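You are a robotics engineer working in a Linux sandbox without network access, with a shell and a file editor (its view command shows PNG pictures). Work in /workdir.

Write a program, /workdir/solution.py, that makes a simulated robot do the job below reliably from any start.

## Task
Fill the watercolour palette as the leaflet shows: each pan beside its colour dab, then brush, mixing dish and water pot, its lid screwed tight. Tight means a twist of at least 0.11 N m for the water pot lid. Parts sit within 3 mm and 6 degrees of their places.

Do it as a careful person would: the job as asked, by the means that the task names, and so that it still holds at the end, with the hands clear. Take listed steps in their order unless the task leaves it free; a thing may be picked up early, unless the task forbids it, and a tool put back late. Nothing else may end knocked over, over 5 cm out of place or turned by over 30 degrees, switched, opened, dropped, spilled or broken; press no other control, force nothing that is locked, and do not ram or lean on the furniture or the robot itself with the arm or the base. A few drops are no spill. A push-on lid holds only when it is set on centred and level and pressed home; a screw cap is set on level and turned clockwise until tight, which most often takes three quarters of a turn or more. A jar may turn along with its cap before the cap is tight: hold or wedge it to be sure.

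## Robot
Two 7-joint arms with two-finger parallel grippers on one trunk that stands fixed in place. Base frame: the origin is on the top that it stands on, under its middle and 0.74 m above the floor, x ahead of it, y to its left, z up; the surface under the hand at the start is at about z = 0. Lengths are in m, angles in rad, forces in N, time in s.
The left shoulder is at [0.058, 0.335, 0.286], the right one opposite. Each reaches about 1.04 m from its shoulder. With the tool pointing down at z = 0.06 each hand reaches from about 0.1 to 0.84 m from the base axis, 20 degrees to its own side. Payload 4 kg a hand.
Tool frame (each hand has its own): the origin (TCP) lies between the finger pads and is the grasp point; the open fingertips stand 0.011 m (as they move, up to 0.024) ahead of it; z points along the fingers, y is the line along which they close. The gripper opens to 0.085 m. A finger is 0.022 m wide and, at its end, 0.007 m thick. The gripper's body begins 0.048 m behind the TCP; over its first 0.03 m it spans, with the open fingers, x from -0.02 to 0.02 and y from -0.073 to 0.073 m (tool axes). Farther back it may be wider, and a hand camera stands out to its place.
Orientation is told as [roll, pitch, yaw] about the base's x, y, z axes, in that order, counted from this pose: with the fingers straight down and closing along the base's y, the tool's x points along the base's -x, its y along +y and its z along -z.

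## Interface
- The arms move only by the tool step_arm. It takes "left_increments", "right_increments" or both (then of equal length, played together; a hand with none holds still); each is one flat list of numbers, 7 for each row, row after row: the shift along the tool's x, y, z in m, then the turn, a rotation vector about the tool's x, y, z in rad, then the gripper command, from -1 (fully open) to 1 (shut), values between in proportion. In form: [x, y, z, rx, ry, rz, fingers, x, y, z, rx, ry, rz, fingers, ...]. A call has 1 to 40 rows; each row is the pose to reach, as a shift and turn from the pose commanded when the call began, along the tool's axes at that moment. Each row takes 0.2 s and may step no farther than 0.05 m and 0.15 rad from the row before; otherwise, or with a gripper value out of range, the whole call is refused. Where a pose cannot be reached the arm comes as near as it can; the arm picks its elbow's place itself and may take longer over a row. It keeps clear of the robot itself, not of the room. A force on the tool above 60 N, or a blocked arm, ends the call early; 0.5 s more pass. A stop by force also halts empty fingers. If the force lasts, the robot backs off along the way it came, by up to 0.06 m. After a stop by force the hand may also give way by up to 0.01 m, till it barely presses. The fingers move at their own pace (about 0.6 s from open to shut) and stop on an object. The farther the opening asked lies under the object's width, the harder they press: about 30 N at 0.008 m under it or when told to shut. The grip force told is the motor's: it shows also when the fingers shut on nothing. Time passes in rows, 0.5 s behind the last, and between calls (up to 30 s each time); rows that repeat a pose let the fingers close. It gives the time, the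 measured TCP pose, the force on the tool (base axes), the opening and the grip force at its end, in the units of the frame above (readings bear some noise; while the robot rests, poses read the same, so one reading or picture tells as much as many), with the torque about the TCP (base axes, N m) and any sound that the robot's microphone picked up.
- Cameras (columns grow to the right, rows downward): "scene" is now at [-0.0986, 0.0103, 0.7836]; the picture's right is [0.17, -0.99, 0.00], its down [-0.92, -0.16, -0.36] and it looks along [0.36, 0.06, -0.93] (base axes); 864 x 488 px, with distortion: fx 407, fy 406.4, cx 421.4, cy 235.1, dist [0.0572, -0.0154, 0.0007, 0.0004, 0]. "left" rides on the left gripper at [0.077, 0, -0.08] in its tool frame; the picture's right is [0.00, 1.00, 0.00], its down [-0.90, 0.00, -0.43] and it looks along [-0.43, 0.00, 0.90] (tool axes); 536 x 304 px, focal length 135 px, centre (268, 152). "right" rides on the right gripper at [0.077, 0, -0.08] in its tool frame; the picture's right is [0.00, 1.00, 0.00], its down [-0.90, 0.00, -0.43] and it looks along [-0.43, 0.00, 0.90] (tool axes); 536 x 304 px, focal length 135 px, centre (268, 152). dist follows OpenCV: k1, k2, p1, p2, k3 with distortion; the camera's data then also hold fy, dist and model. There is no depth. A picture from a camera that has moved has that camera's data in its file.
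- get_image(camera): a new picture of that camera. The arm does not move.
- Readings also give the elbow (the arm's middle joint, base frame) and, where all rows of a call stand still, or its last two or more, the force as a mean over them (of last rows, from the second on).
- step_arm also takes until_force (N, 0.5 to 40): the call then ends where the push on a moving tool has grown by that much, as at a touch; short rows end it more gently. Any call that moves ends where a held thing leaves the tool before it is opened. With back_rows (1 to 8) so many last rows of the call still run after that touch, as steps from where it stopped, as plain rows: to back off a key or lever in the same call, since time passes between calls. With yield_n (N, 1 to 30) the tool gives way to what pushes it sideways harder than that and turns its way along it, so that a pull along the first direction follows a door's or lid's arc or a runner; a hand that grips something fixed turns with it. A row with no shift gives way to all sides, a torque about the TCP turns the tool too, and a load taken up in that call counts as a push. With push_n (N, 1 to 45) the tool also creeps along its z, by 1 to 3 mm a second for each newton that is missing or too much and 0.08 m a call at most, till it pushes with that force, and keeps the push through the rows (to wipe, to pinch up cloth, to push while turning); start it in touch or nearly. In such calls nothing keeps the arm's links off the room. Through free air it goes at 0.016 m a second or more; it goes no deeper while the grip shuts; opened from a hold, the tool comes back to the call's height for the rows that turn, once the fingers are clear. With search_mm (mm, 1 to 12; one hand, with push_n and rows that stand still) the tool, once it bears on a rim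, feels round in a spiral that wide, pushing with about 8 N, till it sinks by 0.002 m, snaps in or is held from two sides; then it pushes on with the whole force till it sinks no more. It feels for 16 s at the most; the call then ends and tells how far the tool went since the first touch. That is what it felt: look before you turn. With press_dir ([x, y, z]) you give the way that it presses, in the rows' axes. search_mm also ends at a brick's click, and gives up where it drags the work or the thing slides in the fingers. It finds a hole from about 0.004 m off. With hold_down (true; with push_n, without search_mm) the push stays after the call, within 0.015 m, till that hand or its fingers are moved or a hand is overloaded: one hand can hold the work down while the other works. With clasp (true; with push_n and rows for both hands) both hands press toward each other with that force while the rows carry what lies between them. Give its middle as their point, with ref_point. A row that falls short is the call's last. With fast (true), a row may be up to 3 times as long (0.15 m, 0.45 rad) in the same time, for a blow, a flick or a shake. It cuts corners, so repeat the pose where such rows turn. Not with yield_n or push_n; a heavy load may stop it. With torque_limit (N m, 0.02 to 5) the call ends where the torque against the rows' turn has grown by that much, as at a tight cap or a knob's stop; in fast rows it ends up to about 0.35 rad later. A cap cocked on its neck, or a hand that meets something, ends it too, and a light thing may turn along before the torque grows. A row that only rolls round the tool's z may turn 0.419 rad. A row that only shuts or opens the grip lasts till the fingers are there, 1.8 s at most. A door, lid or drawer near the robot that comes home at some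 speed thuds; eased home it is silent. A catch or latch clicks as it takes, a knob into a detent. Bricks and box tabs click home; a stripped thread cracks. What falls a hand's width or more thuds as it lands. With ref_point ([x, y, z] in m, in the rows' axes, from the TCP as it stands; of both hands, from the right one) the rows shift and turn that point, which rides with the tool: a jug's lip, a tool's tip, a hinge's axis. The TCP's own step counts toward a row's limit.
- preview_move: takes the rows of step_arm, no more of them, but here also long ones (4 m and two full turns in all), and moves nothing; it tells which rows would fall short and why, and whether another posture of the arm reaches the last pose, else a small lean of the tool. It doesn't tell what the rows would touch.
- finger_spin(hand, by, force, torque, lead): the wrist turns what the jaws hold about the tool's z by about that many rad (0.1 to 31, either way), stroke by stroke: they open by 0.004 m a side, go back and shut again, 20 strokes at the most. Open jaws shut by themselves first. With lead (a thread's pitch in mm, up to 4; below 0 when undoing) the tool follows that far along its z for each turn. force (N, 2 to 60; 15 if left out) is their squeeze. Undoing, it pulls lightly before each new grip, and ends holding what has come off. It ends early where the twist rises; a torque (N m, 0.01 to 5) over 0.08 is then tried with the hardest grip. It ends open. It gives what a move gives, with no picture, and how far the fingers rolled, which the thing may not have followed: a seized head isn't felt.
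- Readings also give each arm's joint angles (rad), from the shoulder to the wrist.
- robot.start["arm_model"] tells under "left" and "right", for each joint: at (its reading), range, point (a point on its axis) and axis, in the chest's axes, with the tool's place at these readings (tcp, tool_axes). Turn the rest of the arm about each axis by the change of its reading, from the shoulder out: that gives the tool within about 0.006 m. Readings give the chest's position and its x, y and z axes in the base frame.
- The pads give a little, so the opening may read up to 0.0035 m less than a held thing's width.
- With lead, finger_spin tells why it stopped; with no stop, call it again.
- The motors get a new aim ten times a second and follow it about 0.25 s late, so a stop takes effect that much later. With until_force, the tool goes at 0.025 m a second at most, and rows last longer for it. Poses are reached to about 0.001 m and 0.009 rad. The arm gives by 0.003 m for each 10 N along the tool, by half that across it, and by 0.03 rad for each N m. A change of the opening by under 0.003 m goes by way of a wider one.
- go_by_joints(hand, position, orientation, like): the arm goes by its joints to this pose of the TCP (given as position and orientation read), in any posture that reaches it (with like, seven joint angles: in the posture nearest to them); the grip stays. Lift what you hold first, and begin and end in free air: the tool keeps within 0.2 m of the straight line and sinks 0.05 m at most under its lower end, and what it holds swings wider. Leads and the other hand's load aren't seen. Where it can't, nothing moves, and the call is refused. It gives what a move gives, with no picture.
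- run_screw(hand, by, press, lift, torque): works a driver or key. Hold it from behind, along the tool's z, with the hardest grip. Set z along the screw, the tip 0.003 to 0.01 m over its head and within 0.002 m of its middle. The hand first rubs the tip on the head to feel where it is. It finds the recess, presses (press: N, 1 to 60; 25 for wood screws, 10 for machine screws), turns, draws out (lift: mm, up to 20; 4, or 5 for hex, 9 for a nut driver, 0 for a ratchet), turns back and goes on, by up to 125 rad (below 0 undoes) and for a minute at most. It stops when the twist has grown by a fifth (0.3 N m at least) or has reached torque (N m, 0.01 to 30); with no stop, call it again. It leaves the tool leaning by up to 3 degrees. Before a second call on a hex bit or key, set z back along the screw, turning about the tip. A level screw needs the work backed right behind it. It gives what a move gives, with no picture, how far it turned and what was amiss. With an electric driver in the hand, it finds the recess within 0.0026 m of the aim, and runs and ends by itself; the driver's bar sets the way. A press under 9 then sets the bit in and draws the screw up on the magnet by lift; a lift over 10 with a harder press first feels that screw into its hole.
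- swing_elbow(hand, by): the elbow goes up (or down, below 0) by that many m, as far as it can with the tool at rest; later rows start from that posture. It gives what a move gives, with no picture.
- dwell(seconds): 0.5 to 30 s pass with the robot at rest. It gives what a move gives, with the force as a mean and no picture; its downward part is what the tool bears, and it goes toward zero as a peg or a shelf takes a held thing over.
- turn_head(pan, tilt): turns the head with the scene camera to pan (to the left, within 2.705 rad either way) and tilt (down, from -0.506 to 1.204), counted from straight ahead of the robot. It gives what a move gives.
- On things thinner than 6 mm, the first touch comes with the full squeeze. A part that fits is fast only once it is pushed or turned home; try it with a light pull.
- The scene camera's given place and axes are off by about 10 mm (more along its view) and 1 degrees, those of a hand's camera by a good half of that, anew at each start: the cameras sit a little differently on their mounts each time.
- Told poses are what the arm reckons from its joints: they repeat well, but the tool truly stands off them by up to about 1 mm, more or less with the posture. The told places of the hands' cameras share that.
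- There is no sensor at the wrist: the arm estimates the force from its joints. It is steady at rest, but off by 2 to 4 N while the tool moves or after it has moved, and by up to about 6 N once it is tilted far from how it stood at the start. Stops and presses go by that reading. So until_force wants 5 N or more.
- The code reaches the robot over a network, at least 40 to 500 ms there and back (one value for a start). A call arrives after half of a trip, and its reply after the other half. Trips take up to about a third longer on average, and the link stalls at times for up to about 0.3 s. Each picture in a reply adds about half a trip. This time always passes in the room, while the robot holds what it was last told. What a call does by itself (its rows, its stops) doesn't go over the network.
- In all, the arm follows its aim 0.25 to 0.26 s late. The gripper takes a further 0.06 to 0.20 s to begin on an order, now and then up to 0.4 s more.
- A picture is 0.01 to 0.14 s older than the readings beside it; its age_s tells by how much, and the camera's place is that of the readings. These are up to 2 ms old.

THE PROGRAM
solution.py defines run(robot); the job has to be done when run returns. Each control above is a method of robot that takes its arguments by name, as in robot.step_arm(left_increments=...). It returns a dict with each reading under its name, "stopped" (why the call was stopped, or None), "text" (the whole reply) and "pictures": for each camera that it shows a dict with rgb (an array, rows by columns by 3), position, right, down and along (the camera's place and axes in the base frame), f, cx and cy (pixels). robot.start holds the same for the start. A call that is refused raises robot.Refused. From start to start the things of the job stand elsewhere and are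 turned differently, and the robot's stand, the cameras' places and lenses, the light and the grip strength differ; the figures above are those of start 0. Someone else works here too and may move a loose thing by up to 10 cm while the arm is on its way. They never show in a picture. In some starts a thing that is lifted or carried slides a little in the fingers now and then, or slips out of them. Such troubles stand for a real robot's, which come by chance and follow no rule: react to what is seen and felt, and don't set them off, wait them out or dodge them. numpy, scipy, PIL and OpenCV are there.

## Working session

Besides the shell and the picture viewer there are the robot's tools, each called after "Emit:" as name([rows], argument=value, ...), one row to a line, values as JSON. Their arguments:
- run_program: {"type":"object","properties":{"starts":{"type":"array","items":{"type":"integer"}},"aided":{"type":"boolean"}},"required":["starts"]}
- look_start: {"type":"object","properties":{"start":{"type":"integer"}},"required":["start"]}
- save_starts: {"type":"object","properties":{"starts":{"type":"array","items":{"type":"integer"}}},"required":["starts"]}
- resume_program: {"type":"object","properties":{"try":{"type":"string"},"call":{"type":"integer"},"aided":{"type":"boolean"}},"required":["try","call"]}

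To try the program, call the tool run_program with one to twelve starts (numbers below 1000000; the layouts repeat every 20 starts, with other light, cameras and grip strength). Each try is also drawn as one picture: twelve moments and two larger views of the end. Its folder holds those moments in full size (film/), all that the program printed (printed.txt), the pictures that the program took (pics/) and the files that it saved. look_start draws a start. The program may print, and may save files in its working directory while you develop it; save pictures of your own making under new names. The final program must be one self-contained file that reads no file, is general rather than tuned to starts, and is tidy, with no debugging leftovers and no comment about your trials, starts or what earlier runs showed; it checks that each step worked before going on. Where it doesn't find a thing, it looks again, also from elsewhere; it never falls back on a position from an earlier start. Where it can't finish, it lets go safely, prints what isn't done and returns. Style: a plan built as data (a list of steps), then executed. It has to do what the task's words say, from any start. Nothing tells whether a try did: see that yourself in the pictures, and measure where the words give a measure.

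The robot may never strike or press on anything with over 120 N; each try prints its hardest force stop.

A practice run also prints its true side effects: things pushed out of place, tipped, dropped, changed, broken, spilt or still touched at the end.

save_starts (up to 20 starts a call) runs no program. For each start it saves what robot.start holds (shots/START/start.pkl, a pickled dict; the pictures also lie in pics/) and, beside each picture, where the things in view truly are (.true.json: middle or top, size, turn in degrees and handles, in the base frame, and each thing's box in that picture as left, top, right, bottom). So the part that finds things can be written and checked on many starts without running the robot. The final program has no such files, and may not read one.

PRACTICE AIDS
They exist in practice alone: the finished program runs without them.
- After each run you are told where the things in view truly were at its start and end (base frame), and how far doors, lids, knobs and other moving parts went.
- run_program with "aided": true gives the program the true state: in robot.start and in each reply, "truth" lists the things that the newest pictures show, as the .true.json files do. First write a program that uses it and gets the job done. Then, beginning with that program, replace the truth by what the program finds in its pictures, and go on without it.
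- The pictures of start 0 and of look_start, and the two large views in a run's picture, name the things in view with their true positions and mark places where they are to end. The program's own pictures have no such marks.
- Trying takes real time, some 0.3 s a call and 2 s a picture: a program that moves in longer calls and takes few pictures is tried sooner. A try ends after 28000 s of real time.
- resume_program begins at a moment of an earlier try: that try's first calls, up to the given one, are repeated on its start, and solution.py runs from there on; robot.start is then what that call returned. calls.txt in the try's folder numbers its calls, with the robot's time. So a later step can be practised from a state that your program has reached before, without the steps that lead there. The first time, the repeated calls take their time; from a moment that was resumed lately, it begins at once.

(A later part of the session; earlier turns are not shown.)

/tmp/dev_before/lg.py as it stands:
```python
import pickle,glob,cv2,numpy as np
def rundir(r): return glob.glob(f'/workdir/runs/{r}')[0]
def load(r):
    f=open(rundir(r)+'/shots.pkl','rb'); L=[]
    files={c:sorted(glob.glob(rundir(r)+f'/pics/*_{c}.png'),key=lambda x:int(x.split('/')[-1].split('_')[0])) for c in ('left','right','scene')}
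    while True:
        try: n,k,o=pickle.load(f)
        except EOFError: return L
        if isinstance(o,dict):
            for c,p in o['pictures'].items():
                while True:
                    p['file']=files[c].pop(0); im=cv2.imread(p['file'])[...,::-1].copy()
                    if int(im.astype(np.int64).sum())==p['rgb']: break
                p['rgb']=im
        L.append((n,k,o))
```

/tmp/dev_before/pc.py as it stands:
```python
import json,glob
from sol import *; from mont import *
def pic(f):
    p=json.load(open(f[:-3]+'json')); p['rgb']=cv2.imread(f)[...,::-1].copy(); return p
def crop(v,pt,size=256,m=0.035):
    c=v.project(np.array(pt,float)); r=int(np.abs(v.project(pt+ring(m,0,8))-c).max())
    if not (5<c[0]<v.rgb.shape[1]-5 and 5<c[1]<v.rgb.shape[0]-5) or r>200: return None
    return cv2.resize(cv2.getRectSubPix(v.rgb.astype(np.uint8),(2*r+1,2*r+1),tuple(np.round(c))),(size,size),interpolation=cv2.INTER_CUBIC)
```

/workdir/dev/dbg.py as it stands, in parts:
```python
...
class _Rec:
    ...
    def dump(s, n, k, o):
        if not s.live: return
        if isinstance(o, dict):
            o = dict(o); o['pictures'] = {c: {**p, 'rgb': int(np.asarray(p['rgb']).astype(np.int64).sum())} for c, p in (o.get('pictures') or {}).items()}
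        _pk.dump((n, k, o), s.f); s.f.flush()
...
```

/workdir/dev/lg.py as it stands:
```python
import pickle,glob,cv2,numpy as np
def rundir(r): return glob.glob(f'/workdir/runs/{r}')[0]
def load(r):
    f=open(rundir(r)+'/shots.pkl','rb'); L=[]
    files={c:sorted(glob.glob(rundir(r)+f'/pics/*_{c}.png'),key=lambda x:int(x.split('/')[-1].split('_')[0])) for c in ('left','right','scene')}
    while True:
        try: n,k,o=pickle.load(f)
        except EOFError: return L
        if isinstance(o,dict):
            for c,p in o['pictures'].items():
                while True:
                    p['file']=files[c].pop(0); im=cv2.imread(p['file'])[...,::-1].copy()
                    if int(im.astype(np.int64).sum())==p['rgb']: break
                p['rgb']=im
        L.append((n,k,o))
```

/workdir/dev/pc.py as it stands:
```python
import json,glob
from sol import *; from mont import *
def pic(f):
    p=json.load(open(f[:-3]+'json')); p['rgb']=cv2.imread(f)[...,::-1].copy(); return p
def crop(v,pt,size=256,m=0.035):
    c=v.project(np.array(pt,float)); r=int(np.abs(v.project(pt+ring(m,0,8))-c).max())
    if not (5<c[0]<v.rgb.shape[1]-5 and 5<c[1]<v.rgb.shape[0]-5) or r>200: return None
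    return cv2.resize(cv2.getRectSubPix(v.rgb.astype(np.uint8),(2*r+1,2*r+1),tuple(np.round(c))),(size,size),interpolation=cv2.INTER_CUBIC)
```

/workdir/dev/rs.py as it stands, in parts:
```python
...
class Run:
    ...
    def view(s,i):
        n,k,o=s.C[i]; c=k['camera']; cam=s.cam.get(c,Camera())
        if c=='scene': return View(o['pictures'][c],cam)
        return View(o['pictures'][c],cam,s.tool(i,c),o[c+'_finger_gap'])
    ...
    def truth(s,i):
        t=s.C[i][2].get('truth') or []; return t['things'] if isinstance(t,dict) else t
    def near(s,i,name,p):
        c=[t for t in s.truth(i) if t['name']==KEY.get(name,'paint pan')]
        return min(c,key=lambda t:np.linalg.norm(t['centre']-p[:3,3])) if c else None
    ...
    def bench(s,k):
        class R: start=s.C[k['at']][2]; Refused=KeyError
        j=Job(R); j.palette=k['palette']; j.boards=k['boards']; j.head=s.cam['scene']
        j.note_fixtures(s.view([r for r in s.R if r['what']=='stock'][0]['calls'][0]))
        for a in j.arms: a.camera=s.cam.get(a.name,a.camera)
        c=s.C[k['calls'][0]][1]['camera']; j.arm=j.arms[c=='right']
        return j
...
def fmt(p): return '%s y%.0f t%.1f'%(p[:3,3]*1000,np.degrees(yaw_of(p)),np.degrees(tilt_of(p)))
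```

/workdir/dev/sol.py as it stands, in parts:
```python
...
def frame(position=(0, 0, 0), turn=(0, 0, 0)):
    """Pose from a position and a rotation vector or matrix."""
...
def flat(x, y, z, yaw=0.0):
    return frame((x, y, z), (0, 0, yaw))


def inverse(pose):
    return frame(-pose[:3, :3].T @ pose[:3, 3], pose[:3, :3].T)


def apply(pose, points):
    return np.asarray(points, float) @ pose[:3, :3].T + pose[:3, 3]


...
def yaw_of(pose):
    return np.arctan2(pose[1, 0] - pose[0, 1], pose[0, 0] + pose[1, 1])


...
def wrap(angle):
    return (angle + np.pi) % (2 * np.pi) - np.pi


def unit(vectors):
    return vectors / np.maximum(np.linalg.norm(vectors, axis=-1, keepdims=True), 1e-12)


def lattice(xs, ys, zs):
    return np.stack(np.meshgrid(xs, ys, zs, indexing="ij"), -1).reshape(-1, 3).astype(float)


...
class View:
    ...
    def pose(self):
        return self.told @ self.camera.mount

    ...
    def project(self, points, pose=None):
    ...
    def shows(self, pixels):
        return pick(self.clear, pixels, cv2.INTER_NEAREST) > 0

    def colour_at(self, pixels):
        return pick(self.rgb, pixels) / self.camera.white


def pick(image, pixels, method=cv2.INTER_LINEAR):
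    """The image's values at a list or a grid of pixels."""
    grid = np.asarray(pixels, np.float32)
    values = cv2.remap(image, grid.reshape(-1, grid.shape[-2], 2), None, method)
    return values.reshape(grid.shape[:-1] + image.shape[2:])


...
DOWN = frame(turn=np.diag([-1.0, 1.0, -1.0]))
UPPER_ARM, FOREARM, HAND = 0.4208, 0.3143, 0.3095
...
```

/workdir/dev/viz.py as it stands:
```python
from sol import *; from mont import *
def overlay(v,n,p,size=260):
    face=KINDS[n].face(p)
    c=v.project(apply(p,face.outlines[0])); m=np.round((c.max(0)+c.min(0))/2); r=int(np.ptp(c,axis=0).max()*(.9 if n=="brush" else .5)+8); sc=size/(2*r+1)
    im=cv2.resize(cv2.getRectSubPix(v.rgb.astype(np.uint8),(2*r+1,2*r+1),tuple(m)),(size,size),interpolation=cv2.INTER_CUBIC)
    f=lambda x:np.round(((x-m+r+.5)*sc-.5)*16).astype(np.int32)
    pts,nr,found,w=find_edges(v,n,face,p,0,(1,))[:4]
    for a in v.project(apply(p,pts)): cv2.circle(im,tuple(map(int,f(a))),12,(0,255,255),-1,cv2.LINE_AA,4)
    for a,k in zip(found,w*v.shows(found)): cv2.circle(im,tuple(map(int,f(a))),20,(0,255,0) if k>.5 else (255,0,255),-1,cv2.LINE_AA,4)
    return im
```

```bash
cd /workdir && grep -n "ochre" runs/011_start34/printed.txt | cut -c1-220 | head -30; cd dev; cat > t34.py <<'E'
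from rs import *
r=Run('011_start34')
ks=[k for k in r.R if k['what']=='measure' and k['name']=='ochre' and k['result']]
k=ks[0]; print(k['at'],fmt(k['result'][0]))
j=r.bench(k)
for t in r.truth(k['at']): print(t['name'],np.array(t['centre'])*1000,t.get('yaw'),t.get('tilt'))
print([fmt(b) for b in j.boards], fmt(j.palette))
print(np.round(k['result'][0],2)*100)
E
python3 t34.py
```

```text
5:  [34 74s] stock 5.5 dish(388,-287)0.8 grey(345,383)0.8 lid(412,-199)1.1 purple(267,430)1.7 black(384,386)2.0 pink(356,328)2.0 brown(173,-282)2.1 blue(353,-408)2.1 red(198,-124)2.7 green(434,222)3.0 pot(413,-118)3.0 te
69:  [197 343s] measure ochre [195.7 287.3   9. ] y80 t92.3 c0.21 white | err [ 0.7  0.3 -1. ] y0 true t90
70:put ochre: there is no room to grip it
71:  [202 350s] measure ochre [195.9 287.4   8.7] y-100 t87.2 c0.18 white | err [ 0.9  0.4 -1.3] y0 true t90
72:put ochre: there is no room to grip it
73:  [209 363s] measure ochre [195.6 287.4   9. ] y81 t93.0 c0.18 white | err [ 0.6  0.4 -1. ] y1 true t90
74:put ochre: there is no room to grip it
75:  [214 370s] measure ochre [196.  287.5   8.9] y-101 t87.5 c0.18 white | err [ 1.   0.5 -1.1] y-1 true t90
76:put ochre: there is no room to grip it
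77:  [221 383s] measure ochre [195.6 287.2   9.1] y-100 t86.6 c0.18 white | err [ 0.6  0.2 -0.9] y-0 true t90
78:put ochre: there is no room to grip it
79:  [226 390s] measure ochre [195.6 287.4   9. ] y81 t93.3 c0.15 white | err [ 0.6  0.4 -1. ] y1 true t90
80:put ochre: there is no room to grip it
81:Not done: put ochre; put grey; put brown; put black; inspect yellow orange red pink purple blue teal green ochre brown grey black; put brush; put dish; put pot; put lid; inspect yellow orange red pink purple blue teal
197 [195.7 287.3   9. ] y80 t92.3
paint pan [341. 145.  24.] -90.0 0
paint pan [341. 121.  24.] -90.0 0
paint pan [341.  99.  24.] -90.0 0
paint pan [341.  75.  24.] 90.0 0
paint pan [341.  52.  24.] 90.0 0
paint pan [341.  28.  24.] -90.0 0
paint pan [279. 145.  24.] -90.0 0
paint pan [279. 121.  24.] -90.0 0
paint pan [195. 287.  10.] 170.0 90
paint pan [ 170. -281.    6.] -68.0 0
paint pan [345. 383.  12.] -1.0 0
paint pan [385. 386.  12.] -68.0 0
pocket brush [ 462. -219.   18.] -86.0 9
square water pot [ 410. -118.   24.] -52.0 0
mixing dish [ 387. -287.   14.] -86.0 0
water pot lid [ 409. -198.   12.] -114.0 0
['[ 386.7 -211.7    0. ] y4 t0.0', '[325. 320.   0.] y0 t0.0'] [310.5  86.4   0. ] y-0 t0.0
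[[ 16.   4.  99.  20.]
 [ 99.  -0. -16.  29.]
 [ -0. 100.  -4.   1.]
 [  0.   0.   0. 100.]]
```

```bash
cd /workdir/dev && python3 show.py 34:197:ochre; cat show.py | head -30; ls ../runs/011_start34 ../runs/011_start34/pics | head -30
```

```text
from rs import *
import sys
ims=[];RR={}
for a in sys.argv[1:]:
    s,at,n=a.split(':'); s=s if '_' in s else '011_start'+s
    r=RR.get(s) or Run(s); RR={s:r}; k=r.rec(int(at),name=n)
    for c in k['calls']:
        v=r.view(c)
        p=v.tool@k['pose'] if k['what']=='load' else k['result'][0] if k['result'] else k['pose']
        ims.append(overlay(v,n,p,300))
mont(ims,'/tmp/a.png',4)
../runs/011_start34:
calls.txt
film
film.png
pics
printed.txt
shots.pkl
solution.py

../runs/011_start34/pics:
000_left.json
000_left.png
000_right.json
000_right.png
000_scene.json
000_scene.png
008_scene.json
008_scene.png
012_right.json
012_right.png
015_right.json
015_right.png
017_right.json
017_right.png
020_right.json
020_right.png
022_right.json
022_right.png
029_left.json
029_left.png
```

View /tmp/a.png

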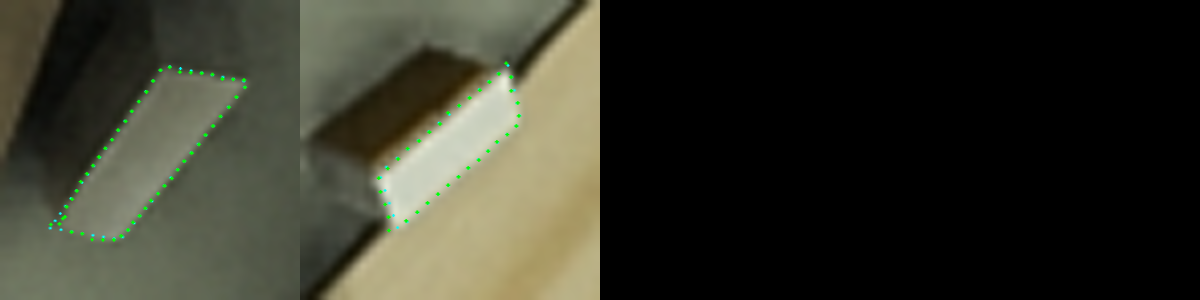

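```bash
cd /workdir/dev && grep -m1 stock ../runs/011_start34/printed.txt | cut -c200-; cat > t_wr.py <<'E'
import pickle,glob,numpy as np
from sol import *
np.set_printoptions(precision=2,suppress=True,linewidth=200)
D=[]
for d in sorted(glob.glob('/workdir/runs/011_*')):
    f=open(d+'/shots.pkl','rb'); i=0
    while 1:
        try: n,k,o=pickle.load(f)
        except EOFError: break
        if n[0]=='#' or not isinstance(o,dict): continue
        if n=='step_arm':
            h='left' if 'left_increments' in k else 'right'; s=1 if h=='left' else -1
            p=frame(o[h+'_position'],Rotation.from_euler('xyz',o[h+'_orientation']).as_matrix())@DOWN
            w=p[:3,3]-HAND*p[:3,2]-(0.06,0.33*s,0.286); reach=np.linalg.norm(w)
            sl=np.arcsin(w[2]/reach)-np.arccos(np.clip((reach**2+FOREARM**2-UPPER_ARM**2)/(2*reach*FOREARM),-1,1))
            u=unit(w[:2]); nn=np.r_[u*np.sin(sl),-np.cos(sl)]; sd=np.r_[-u[1],u[0],0]
            tw=wrap(yaw_of(p@DOWN)-np.arctan2(w[1],w[0])-np.pi)
            D.append([int(d[-2:]),i,s,nn@p[:3,2],sd@p[:3,2],np.hypot(*w[:2]),p[2,3],tw,*o[h+'_joint angles'],bool(o['stopped']) and 'asked' not in o['stopped']])
        i+=1
D=np.array(D); np.save('/tmp/wr.npy',D)
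D=D[D[:,1]>8]
for a,b in zip([-1,-.2,0,.1,.2,.3,.5],[-.2,0,.1,.2,.3,.5,1]):
    m=(D[:,3]>=a)&(D[:,3]<b); print(a,b,m.sum(),'|q5| pct',np.percentile(abs(D[m,12]),[50,90,99]) if m.any() else '','q6',np.percentile(D[m,13],[1,10,50,90]) if m.any() else '','|q3|',np.percentile(abs(D[m,10]),[50,90,99]) if m.any() else '')
m=(D[:,3]<0.1); E=D[m]; print(E[::max(1,len(E)//25)])
E
python3 t_wr.py
```

```text
pot(413,-118)3.0 teal(356,255)3.0 orange(242,237)3.3 yellow(507,322)3.8 ochre(195,286)3.8 brush(471,-223)5.4 MISSING
-1 -0.2 6 |q5| pct [0.08 0.65 0.68] q6 [-0.53 -0.47 -0.38 -0.27] |q3| [0.2  0.54 0.59]
-0.2 0 23 |q5| pct [0.52 1.35 1.53] q6 [-0.84 -0.71 -0.13 -0.01] |q3| [0.24 0.61 0.72]
0 0.1 22 |q5| pct [0.47 1.6  1.67] q6 [-0.9  -0.84  0.06  0.12] |q3| [0.33 0.68 0.74]
0.1 0.2 54 |q5| pct [0.47 1.28 1.44] q6 [0.12 0.16 0.2  0.6 ] |q3| [0.24 0.62 1.12]
0.2 0.3 193 |q5| pct [0.45 0.92 1.97] q6 [-0.51  0.25  0.3   0.47] |q3| [0.19 0.7  1.47]
0.3 0.5 1087 |q5| pct [0.34 0.79 2.32] q6 [-0.98  0.35  0.47  0.59] |q3| [0.34 0.84 1.39]
0.5 1 2370 |q5| pct [0.25 0.63 2.5 ] q6 [-1.    0.58  0.78  1.17] |q3| [0.35 0.82 1.22]
[[ 24.    38.    -1.    -0.07   0.02   0.39   0.07   0.04   1.45   0.64  -0.04   2.05  -0.07  -0.07   0.12   0.  ]
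 [ 24.    41.    -1.    -0.19   0.02   0.39   0.03   0.04   1.44   0.75  -0.06   2.06  -0.07  -0.19   0.12   0.  ]
 [ 24.    43.    -1.    -0.13   0.03   0.39   0.05   0.06   1.44   0.69  -0.07   2.06  -0.06  -0.13   0.13   0.  ]
 [ 24.    45.    -1.    -0.37   0.13   0.31   0.03   0.26   1.18   0.71  -0.17   2.31   0.08  -0.38   0.21   0.  ]
 [ 24.    47.    -1.    -0.23   0.12   0.31   0.07   0.26   1.15   0.57  -0.21   2.29   0.08  -0.23   0.19   0.  ]
 [ 25.    63.    -1.    -0.06  -0.2    0.4    0.05  -0.42   1.66   0.73   0.29   2.02  -0.44  -0.06   0.     0.  ]
 [ 25.    65.    -1.    -0.13  -0.2    0.4    0.03  -0.42   1.62   0.77   0.24   2.03  -0.43  -0.13  -0.01   0.  ]
 [ 26.   544.     1.     0.1    0.04   0.27   0.03  -1.08  -0.06   0.52  -0.03   2.42   0.47   0.12   0.62   0.  ]
 [ 26.   546.     1.     0.1    0.04   0.27   0.04  -1.07  -0.05   0.51  -0.02   2.43   0.47   0.11   0.61   0.  ]
 [ 29.   101.    -1.    -0.41  -0.56   0.27   0.06  -0.97   1.32   0.76   0.48   2.46  -0.62  -0.53  -0.41   0.  ]
 [ 29.   251.    -1.     0.02   0.11   0.33   0.06   1.91   0.01   0.57  -0.23   2.23   0.36   0.03   1.56   0.  ]
 [ 30.   203.     1.     0.1   -0.4    0.44   0.03  -0.91   0.96   0.84  -0.33   1.88  -0.95   0.22   1.86   0.  ]
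 [ 30.   219.     1.     0.03  -0.45   0.31   0.07  -1.1    0.98   0.65   0.7    2.31   1.59  -0.87  -0.59   0.  ]
 [ 30.   227.     1.     0.04  -0.45   0.32   0.07  -1.1    0.93   0.63   0.64   2.3    1.6   -0.83  -0.6    0.  ]
 [ 30.   229.     1.    -0.05  -0.45   0.31   0.05  -1.1    0.9    0.7    0.6    2.32   1.48  -0.84  -0.48   0.  ]
 [ 30.   231.     1.     0.09  -0.44   0.31   0.09  -1.1    0.93   0.56   0.63   2.3    1.67  -0.79  -0.67   0.  ]
 [ 32.    99.     1.     0.03  -0.41   0.37   0.05  -0.97   0.7    0.8   -0.6    2.09  -0.36   0.05   1.36   0.  ]
 [ 32.   101.     1.    -0.03  -0.41   0.37   0.03  -0.97   0.7    0.86  -0.61   2.09  -0.34  -0.     1.37   0.  ]
 [ 32.   238.    -1.     0.08   0.09   0.37   0.05   0.27   1.1    0.64  -0.27   2.09   0.69   0.11  -0.39   0.  ]
 [ 32.   243.    -1.    -0.02   0.18   0.42   0.05   0.36   1.21   0.74  -0.27   1.94   0.7   -0.02  -0.31   0.  ]
 [ 32.   245.    -1.    -0.09   0.18   0.42   0.03   0.36   1.27   0.79  -0.18   1.95   0.68  -0.1   -0.3    0.  ]
 [ 32.   247.    -1.    -0.09   0.2    0.39   0.05   0.41   1.01   0.7   -0.2    2.05   0.78  -0.12  -0.36   0.  ]
 [ 32.   249.    -1.    -0.14   0.2    0.39   0.03   0.41   1.06   0.74  -0.13   2.05   0.75  -0.18  -0.34   0.  ]
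 [ 33.   277.    -1.     0.07   0.16   0.32   0.03   0.7   -0.39   0.63  -0.29   2.25   0.08   0.07   0.62   0.  ]
 [ 33.   283.    -1.     0.06   0.16   0.27   0.06   0.65   0.64   0.5   -0.35   2.39   0.22   0.06   0.42   0.  ]
 [ 33.   285.    -1.     0.01   0.16   0.27   0.05   0.65   0.67   0.53  -0.31   2.4    0.22   0.01   0.42   0.  ]]
```

```bash
cd /workdir/dev && cat viz.py | head -30; cat > mk_set.py <<'E'
# collects measure records of runs into /tmp/set_<kind>.pkl : (run, at, name, [view dicts], pose, truth, palette, boards)
from rs import *
import sys,glob,pickle,os
kinds=sys.argv[2:]; out={k:[] for k in kinds}
for d in sorted(glob.glob('/workdir/runs/%s_*'%sys.argv[1])):
    r=Run(os.path.basename(d))
    for k in r.R:
        if k['what']=='measure' and k['name'] in kinds:
            vs=[r.view(c) for c in k['calls']]
            for v in vs: v.rgb=v.rgb.astype(np.uint8)
            ts=[r.near(c,k['name'],k['pose']) for c in k['calls']]
            out[k['name']].append(dict(k,run=r.name,views=vs,truth=ts[-1] or ts[0]))
for k in kinds: pickle.dump(out[k],open('/tmp/set_%s_%s.pkl'%(sys.argv[1],k),'wb')); print(k,len(out[k]))
E
python3 mk_set.py 011 brush pot lid dish; cat > v_br.py <<'E'
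from rs import *
import pickle
S=pickle.load(open('/tmp/set_011_brush.pkl','rb')); ims=[]
for k in S:
    t=k['truth']
    if not t: continue
    p=flat(*t['centre'],np.radians(t['yaw']+90))
    row=[]
    for v in k['views']:
        g=lattice(np.arange(-.012,.012,.0004),np.arange(-.1,.1,.0004),[0]).reshape(60,500,3)
        px=v.project(apply(p,g)); im=pick(v.rgb,px)
        cv2.putText(im,'%s:%d'%(k['run'][-2:],k['at']),(2,12),0,.4,(0,255,0)); row.append(im)
    ims.append(np.hstack(row))
print(len(ims)); cv2.imwrite('/tmp/a.png',np.vstack(ims[::max(1,len(ims)//16)])[...,::-1])
E
python3 v_br.py
```

```text
from sol import *; from mont import *
def overlay(v,n,p,size=260):
    face=KINDS[n].face(p)
    c=v.project(apply(p,face.outlines[0])); m=np.round((c.max(0)+c.min(0))/2); r=int(np.ptp(c,axis=0).max()*(.9 if n=="brush" else .5)+8); sc=size/(2*r+1)
    im=cv2.resize(cv2.getRectSubPix(v.rgb.astype(np.uint8),(2*r+1,2*r+1),tuple(m)),(size,size),interpolation=cv2.INTER_CUBIC)
    f=lambda x:np.round(((x-m+r+.5)*sc-.5)*16).astype(np.int32)
    pts,nr,found,w=find_edges(v,n,face,p,0,(1,))[:4]
    for a in v.project(apply(p,pts)): cv2.circle(im,tuple(map(int,f(a))),12,(0,255,255),-1,cv2.LINE_AA,4)
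    for a,k in zip(found,w*v.shows(found)): cv2.circle(im,tuple(map(int,f(a))),20,(0,255,0) if k>.5 else (255,0,255),-1,cv2.LINE_AA,4)
    return im
brush 81
pot 23
lid 37
dish 27
81
```

View /tmp/a.png

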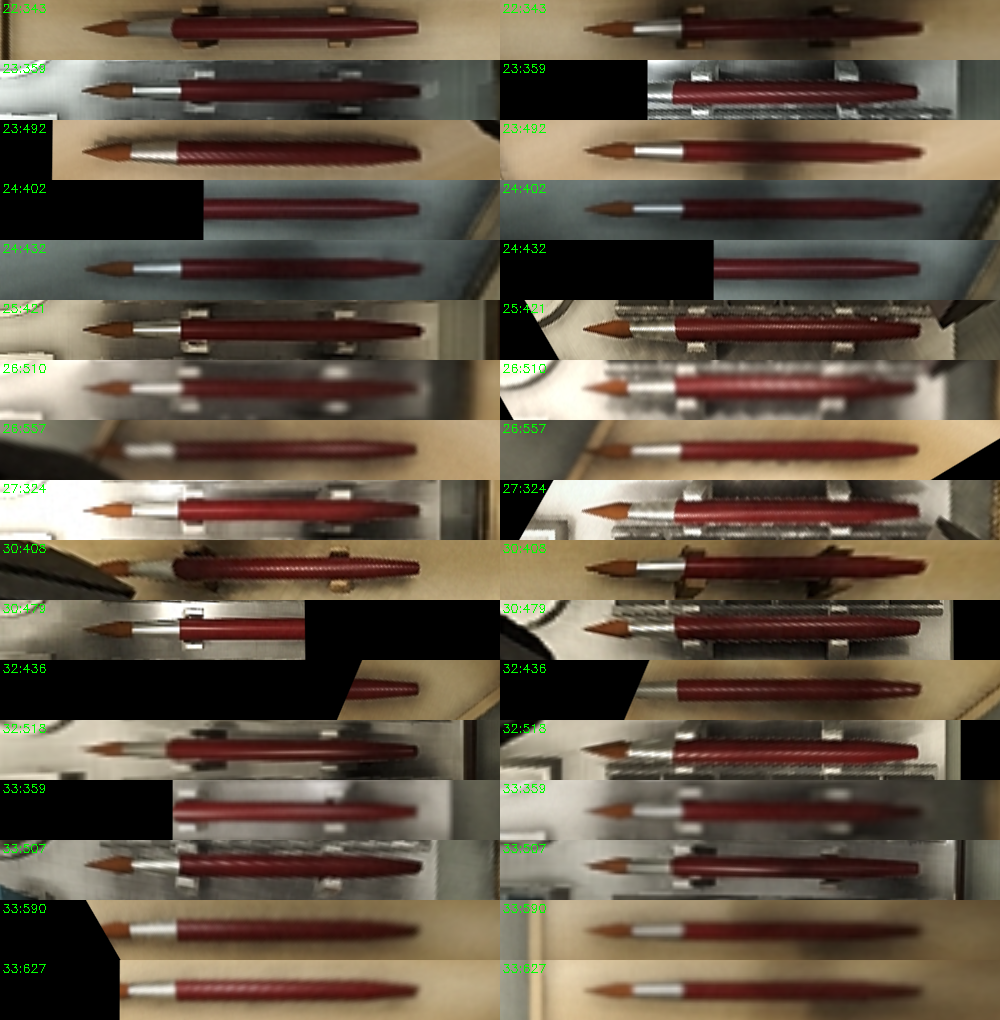

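```bash
cd /workdir/dev && cat > t_br.py <<'E'
from rs import *
import pickle
S=pickle.load(open('/tmp/set_011_brush.pkl','rb'))
last=None
for k in S:
    t=k['truth']; p=flat(*t['centre'],np.radians(t['yaw']+90))
    cov=[v.shows(v.project(apply(p,lattice([0],np.linspace(-.067,.067,20),[0])))).mean() for v in k['views']]
    if k['run']!=last: print(); print(k['run'][-2:],end=' '); last=k['run']
    if k['result']:
        e=inverse(p)@k['result'][0]
        print('%d:%s%s%s'%(k['at'],(e[:3,3]*1000).round(1),' FLIP' if e[1,1]<0 else '','' if min(cov)>.99 else '*'),end=' ')
    else: print('%d:NONE%s'%(k['at'],'' if min(cov)>.99 else '*'),end=' ')
E
python3 t_br.py | tr -s ' '
```

```text
22 343:[-0.8 2. 1.2] 357:[-0. 3.7 -3.2]* 437:[ 0.5 -0.1 -1.7] 441:[0.6 0.8 0.3] 
23 345:[-0.1 3.4 -1. ]* 359:[0.3 3.1 1. ]* 419:[0.1 1.7 2.4] 427:[ 0.3 -3.6 -2.5]* 442:[ 0.1 6.2 -1.6] FLIP* 455:[-0.2 6.7 1. ] FLIP 492:[0.5 6.7 1.1] FLIP 509:[-0.3 3.7 0.9]* 513:[-0.4 1.1 0.2]* 528:[ 0.6 -0.4 -1.4]* 
24 388:[0. 0.3 0.9]* 402:[-0.5 4. -2.7]* 408:[-0.7 2.2 -2.6]* 414:[-0.6 2.5 -2.8]* 420:[-0.6 0.4 -3. ]* 426:[-0.7 3. -3.3]* 432:[-0.6 2.5 -3.2]* 
25 382:[-0.2 3.6 -0.7]* 396:[-0.2 1. 0.4] 400:[0.4 1.7 2. ] 407:[-0.3 3.5 0.2]* 421:[-0.1 0.6 -0.1] 501:[0.2 1.4 1.1] 505:[0.1 0.7 0.3] 
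26 445:NONE* 496:[-1.3 -0.2 -6.7]* 510:[-0.7 1.2 2.1] 514:[-0.5 1.1 2.5] 528:[-0.4 -2.2 0.1]* 542:[-0.3 0.7 0.2] 552:[-0. 1.2 0.7]* 557:[-0.1 -0.5 -2.1] 562:[-0.5 3. -3.9] 567:[ 0. 1.5 -0.2]* 571:[-0. 1.3 0. ] 
27 301:[-0.3 0.5 0.9]* 324:[-0.2 0.6 0.9] 398:[-1. 2. 0.5] 402:[-1. 1.4 -0.3] 
30 396:[-0.7 2.9 0.6]* 402:[-0.7 4.5 0.6] FLIP* 408:[-0.3 3.6 1.4]* 419:[-0.8 3.3 -1. ] FLIP* 424:[-0.7 7. -0.2] 429:[-0.1 3.7 3.3] 465:[0.1 0.7 2.5]* 479:[-0.5 0.8 0.5]* 541:[-0.8 0.4 -0.3] 
32 373:[-0.2 1.3 1.7]* 409:[0.5 4.9 1.7] FLIP* 425:[-0.3 8.7 1.6] FLIP* 436:NONE* 441:[ 0.1 0.7 -0.2] 478:[-0.3 7.5 1.6] FLIP* 493:[0.7 0.8 1.1]* 497:[0.8 0.9 1.4]* 518:[ 0. -0.4 0.2] 588:[-0.3 2. 2. ] 592:[-0.1 0.7 0.5] 
33 341:[-0.6 -0.5 -0.3]* 355:[ 0.2 -1.1 3.1] 359:[0.4 2.2 2.5]* 395:[-0.1 0.6 0. ] 409:[ 0.3 -2.6 0.5] 423:[ 0.5 -1.5 -1.7]* 503:[-1.4 2.1 0.8] 507:[-1.3 1.4 0.8] 543:[-1.4 5.7 -1. ] FLIP* 555:[-0.8 4.6 0.9] FLIP* 567:[-0.6 3.7 0.8] FLIP* 586:[ 0.1 -7.2 0.1] 590:[ 0.3 -7.2 0.5]* 599:[ 0.2 -6. 0.5] 607:[ 0.3 -4.9 0.6] 615:[ 0.3 -5.1 0.3] 623:[ 0.2 -3.4 0.8] 627:[ 0.3 -5.5 0.4]* 
```

```bash
cd /workdir/dev && cat > t_br2.py <<'E'
from rs import *
import pickle
HANDLE=(-0.0285,0.067)
def along_brush(view, pose, ys, aside=0.0, above=0.0):
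    eye = apply(inverse(pose), view.pose[:3, 3])
    toward = unit(eye * (1, 0, 1))
    pixels = view.project(apply(pose, lattice([0], ys, [0]) + above * toward + aside * np.cross(toward, (0, 1, 0))))
    return view.colour_at(pixels), view.shows(pixels)
S=pickle.load(open('/tmp/set_011_brush.pkl','rb'))
R=[];O=[]
for k in S:
    t=k['truth']; p=flat(*t['centre'],np.radians(t['yaw']+90))
    for v in k['views']:
        eye=apply(inverse(p),v.pose[:3,3]); row=[]
        for end,way,above in ((HANDLE[0],1,.004),(HANDLE[1],-1,0)):
            ys=end+np.linspace(-.007,.007,57)
            c=[along_brush(v,p,ys,a,above) for a in (-.0015,0,.0015)]
            m=sum(x[0] for x in c)@(1,-2,1); g=way*np.gradient(m); g=np.maximum(g-.3*g.max(),0)
            cot=(eye[1]-end)/np.hypot(eye[0],eye[2])
            row+=[(g@ys/g.sum()-end)*1000 if c[1][1].all() else np.nan,cot]
        ev=[]
        for ys in (HANDLE[0]-np.linspace(.006,.032,20),HANDLE[1]+np.linspace(.006,.032,20)):
            (a,sa),(b,sb),(c,sc)=[along_brush(v,p,ys,a) for a in (-.0065,0,.0065)]
            r=np.minimum(np.linalg.norm(a-b,axis=1),np.linalg.norm(c-b,axis=1))/(np.linalg.norm(a+c,axis=1)/2+.05); s=sa&sb&sc
            ev.append(r[s].mean() if s.mean()>.8 else np.nan)
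        R.append(row+ev)
R=np.array(R)
for i in (0,2):
    m=~np.isnan(R[:,i]); A=np.c_[np.ones(m.sum()),R[m,i+1],abs(R[m,i+1])]; x=np.linalg.lstsq(A,R[m,i],rcond=None)[0]; print(m.sum(),x.round(2).tolist(),np.percentile(abs(A@x-R[m,i]),[50,90,100]).round(2).tolist())
print(np.nanpercentile(R[:,4],[0,5,50,100]).round(2).tolist(),np.nanpercentile(R[:,5],[0,50,90,95,100]).round(2).tolist())
E
python3 t_br2.py
```

```text
144 [0.07, -0.41, 0.41] [0.27, 0.68, 1.33]
139 [-0.51, -0.98, -0.09] [0.62, 1.57, 2.56]
[0.23, 0.26, 0.41, 1.49] [0.01, 0.05, 0.14, 0.15, 0.3]
```

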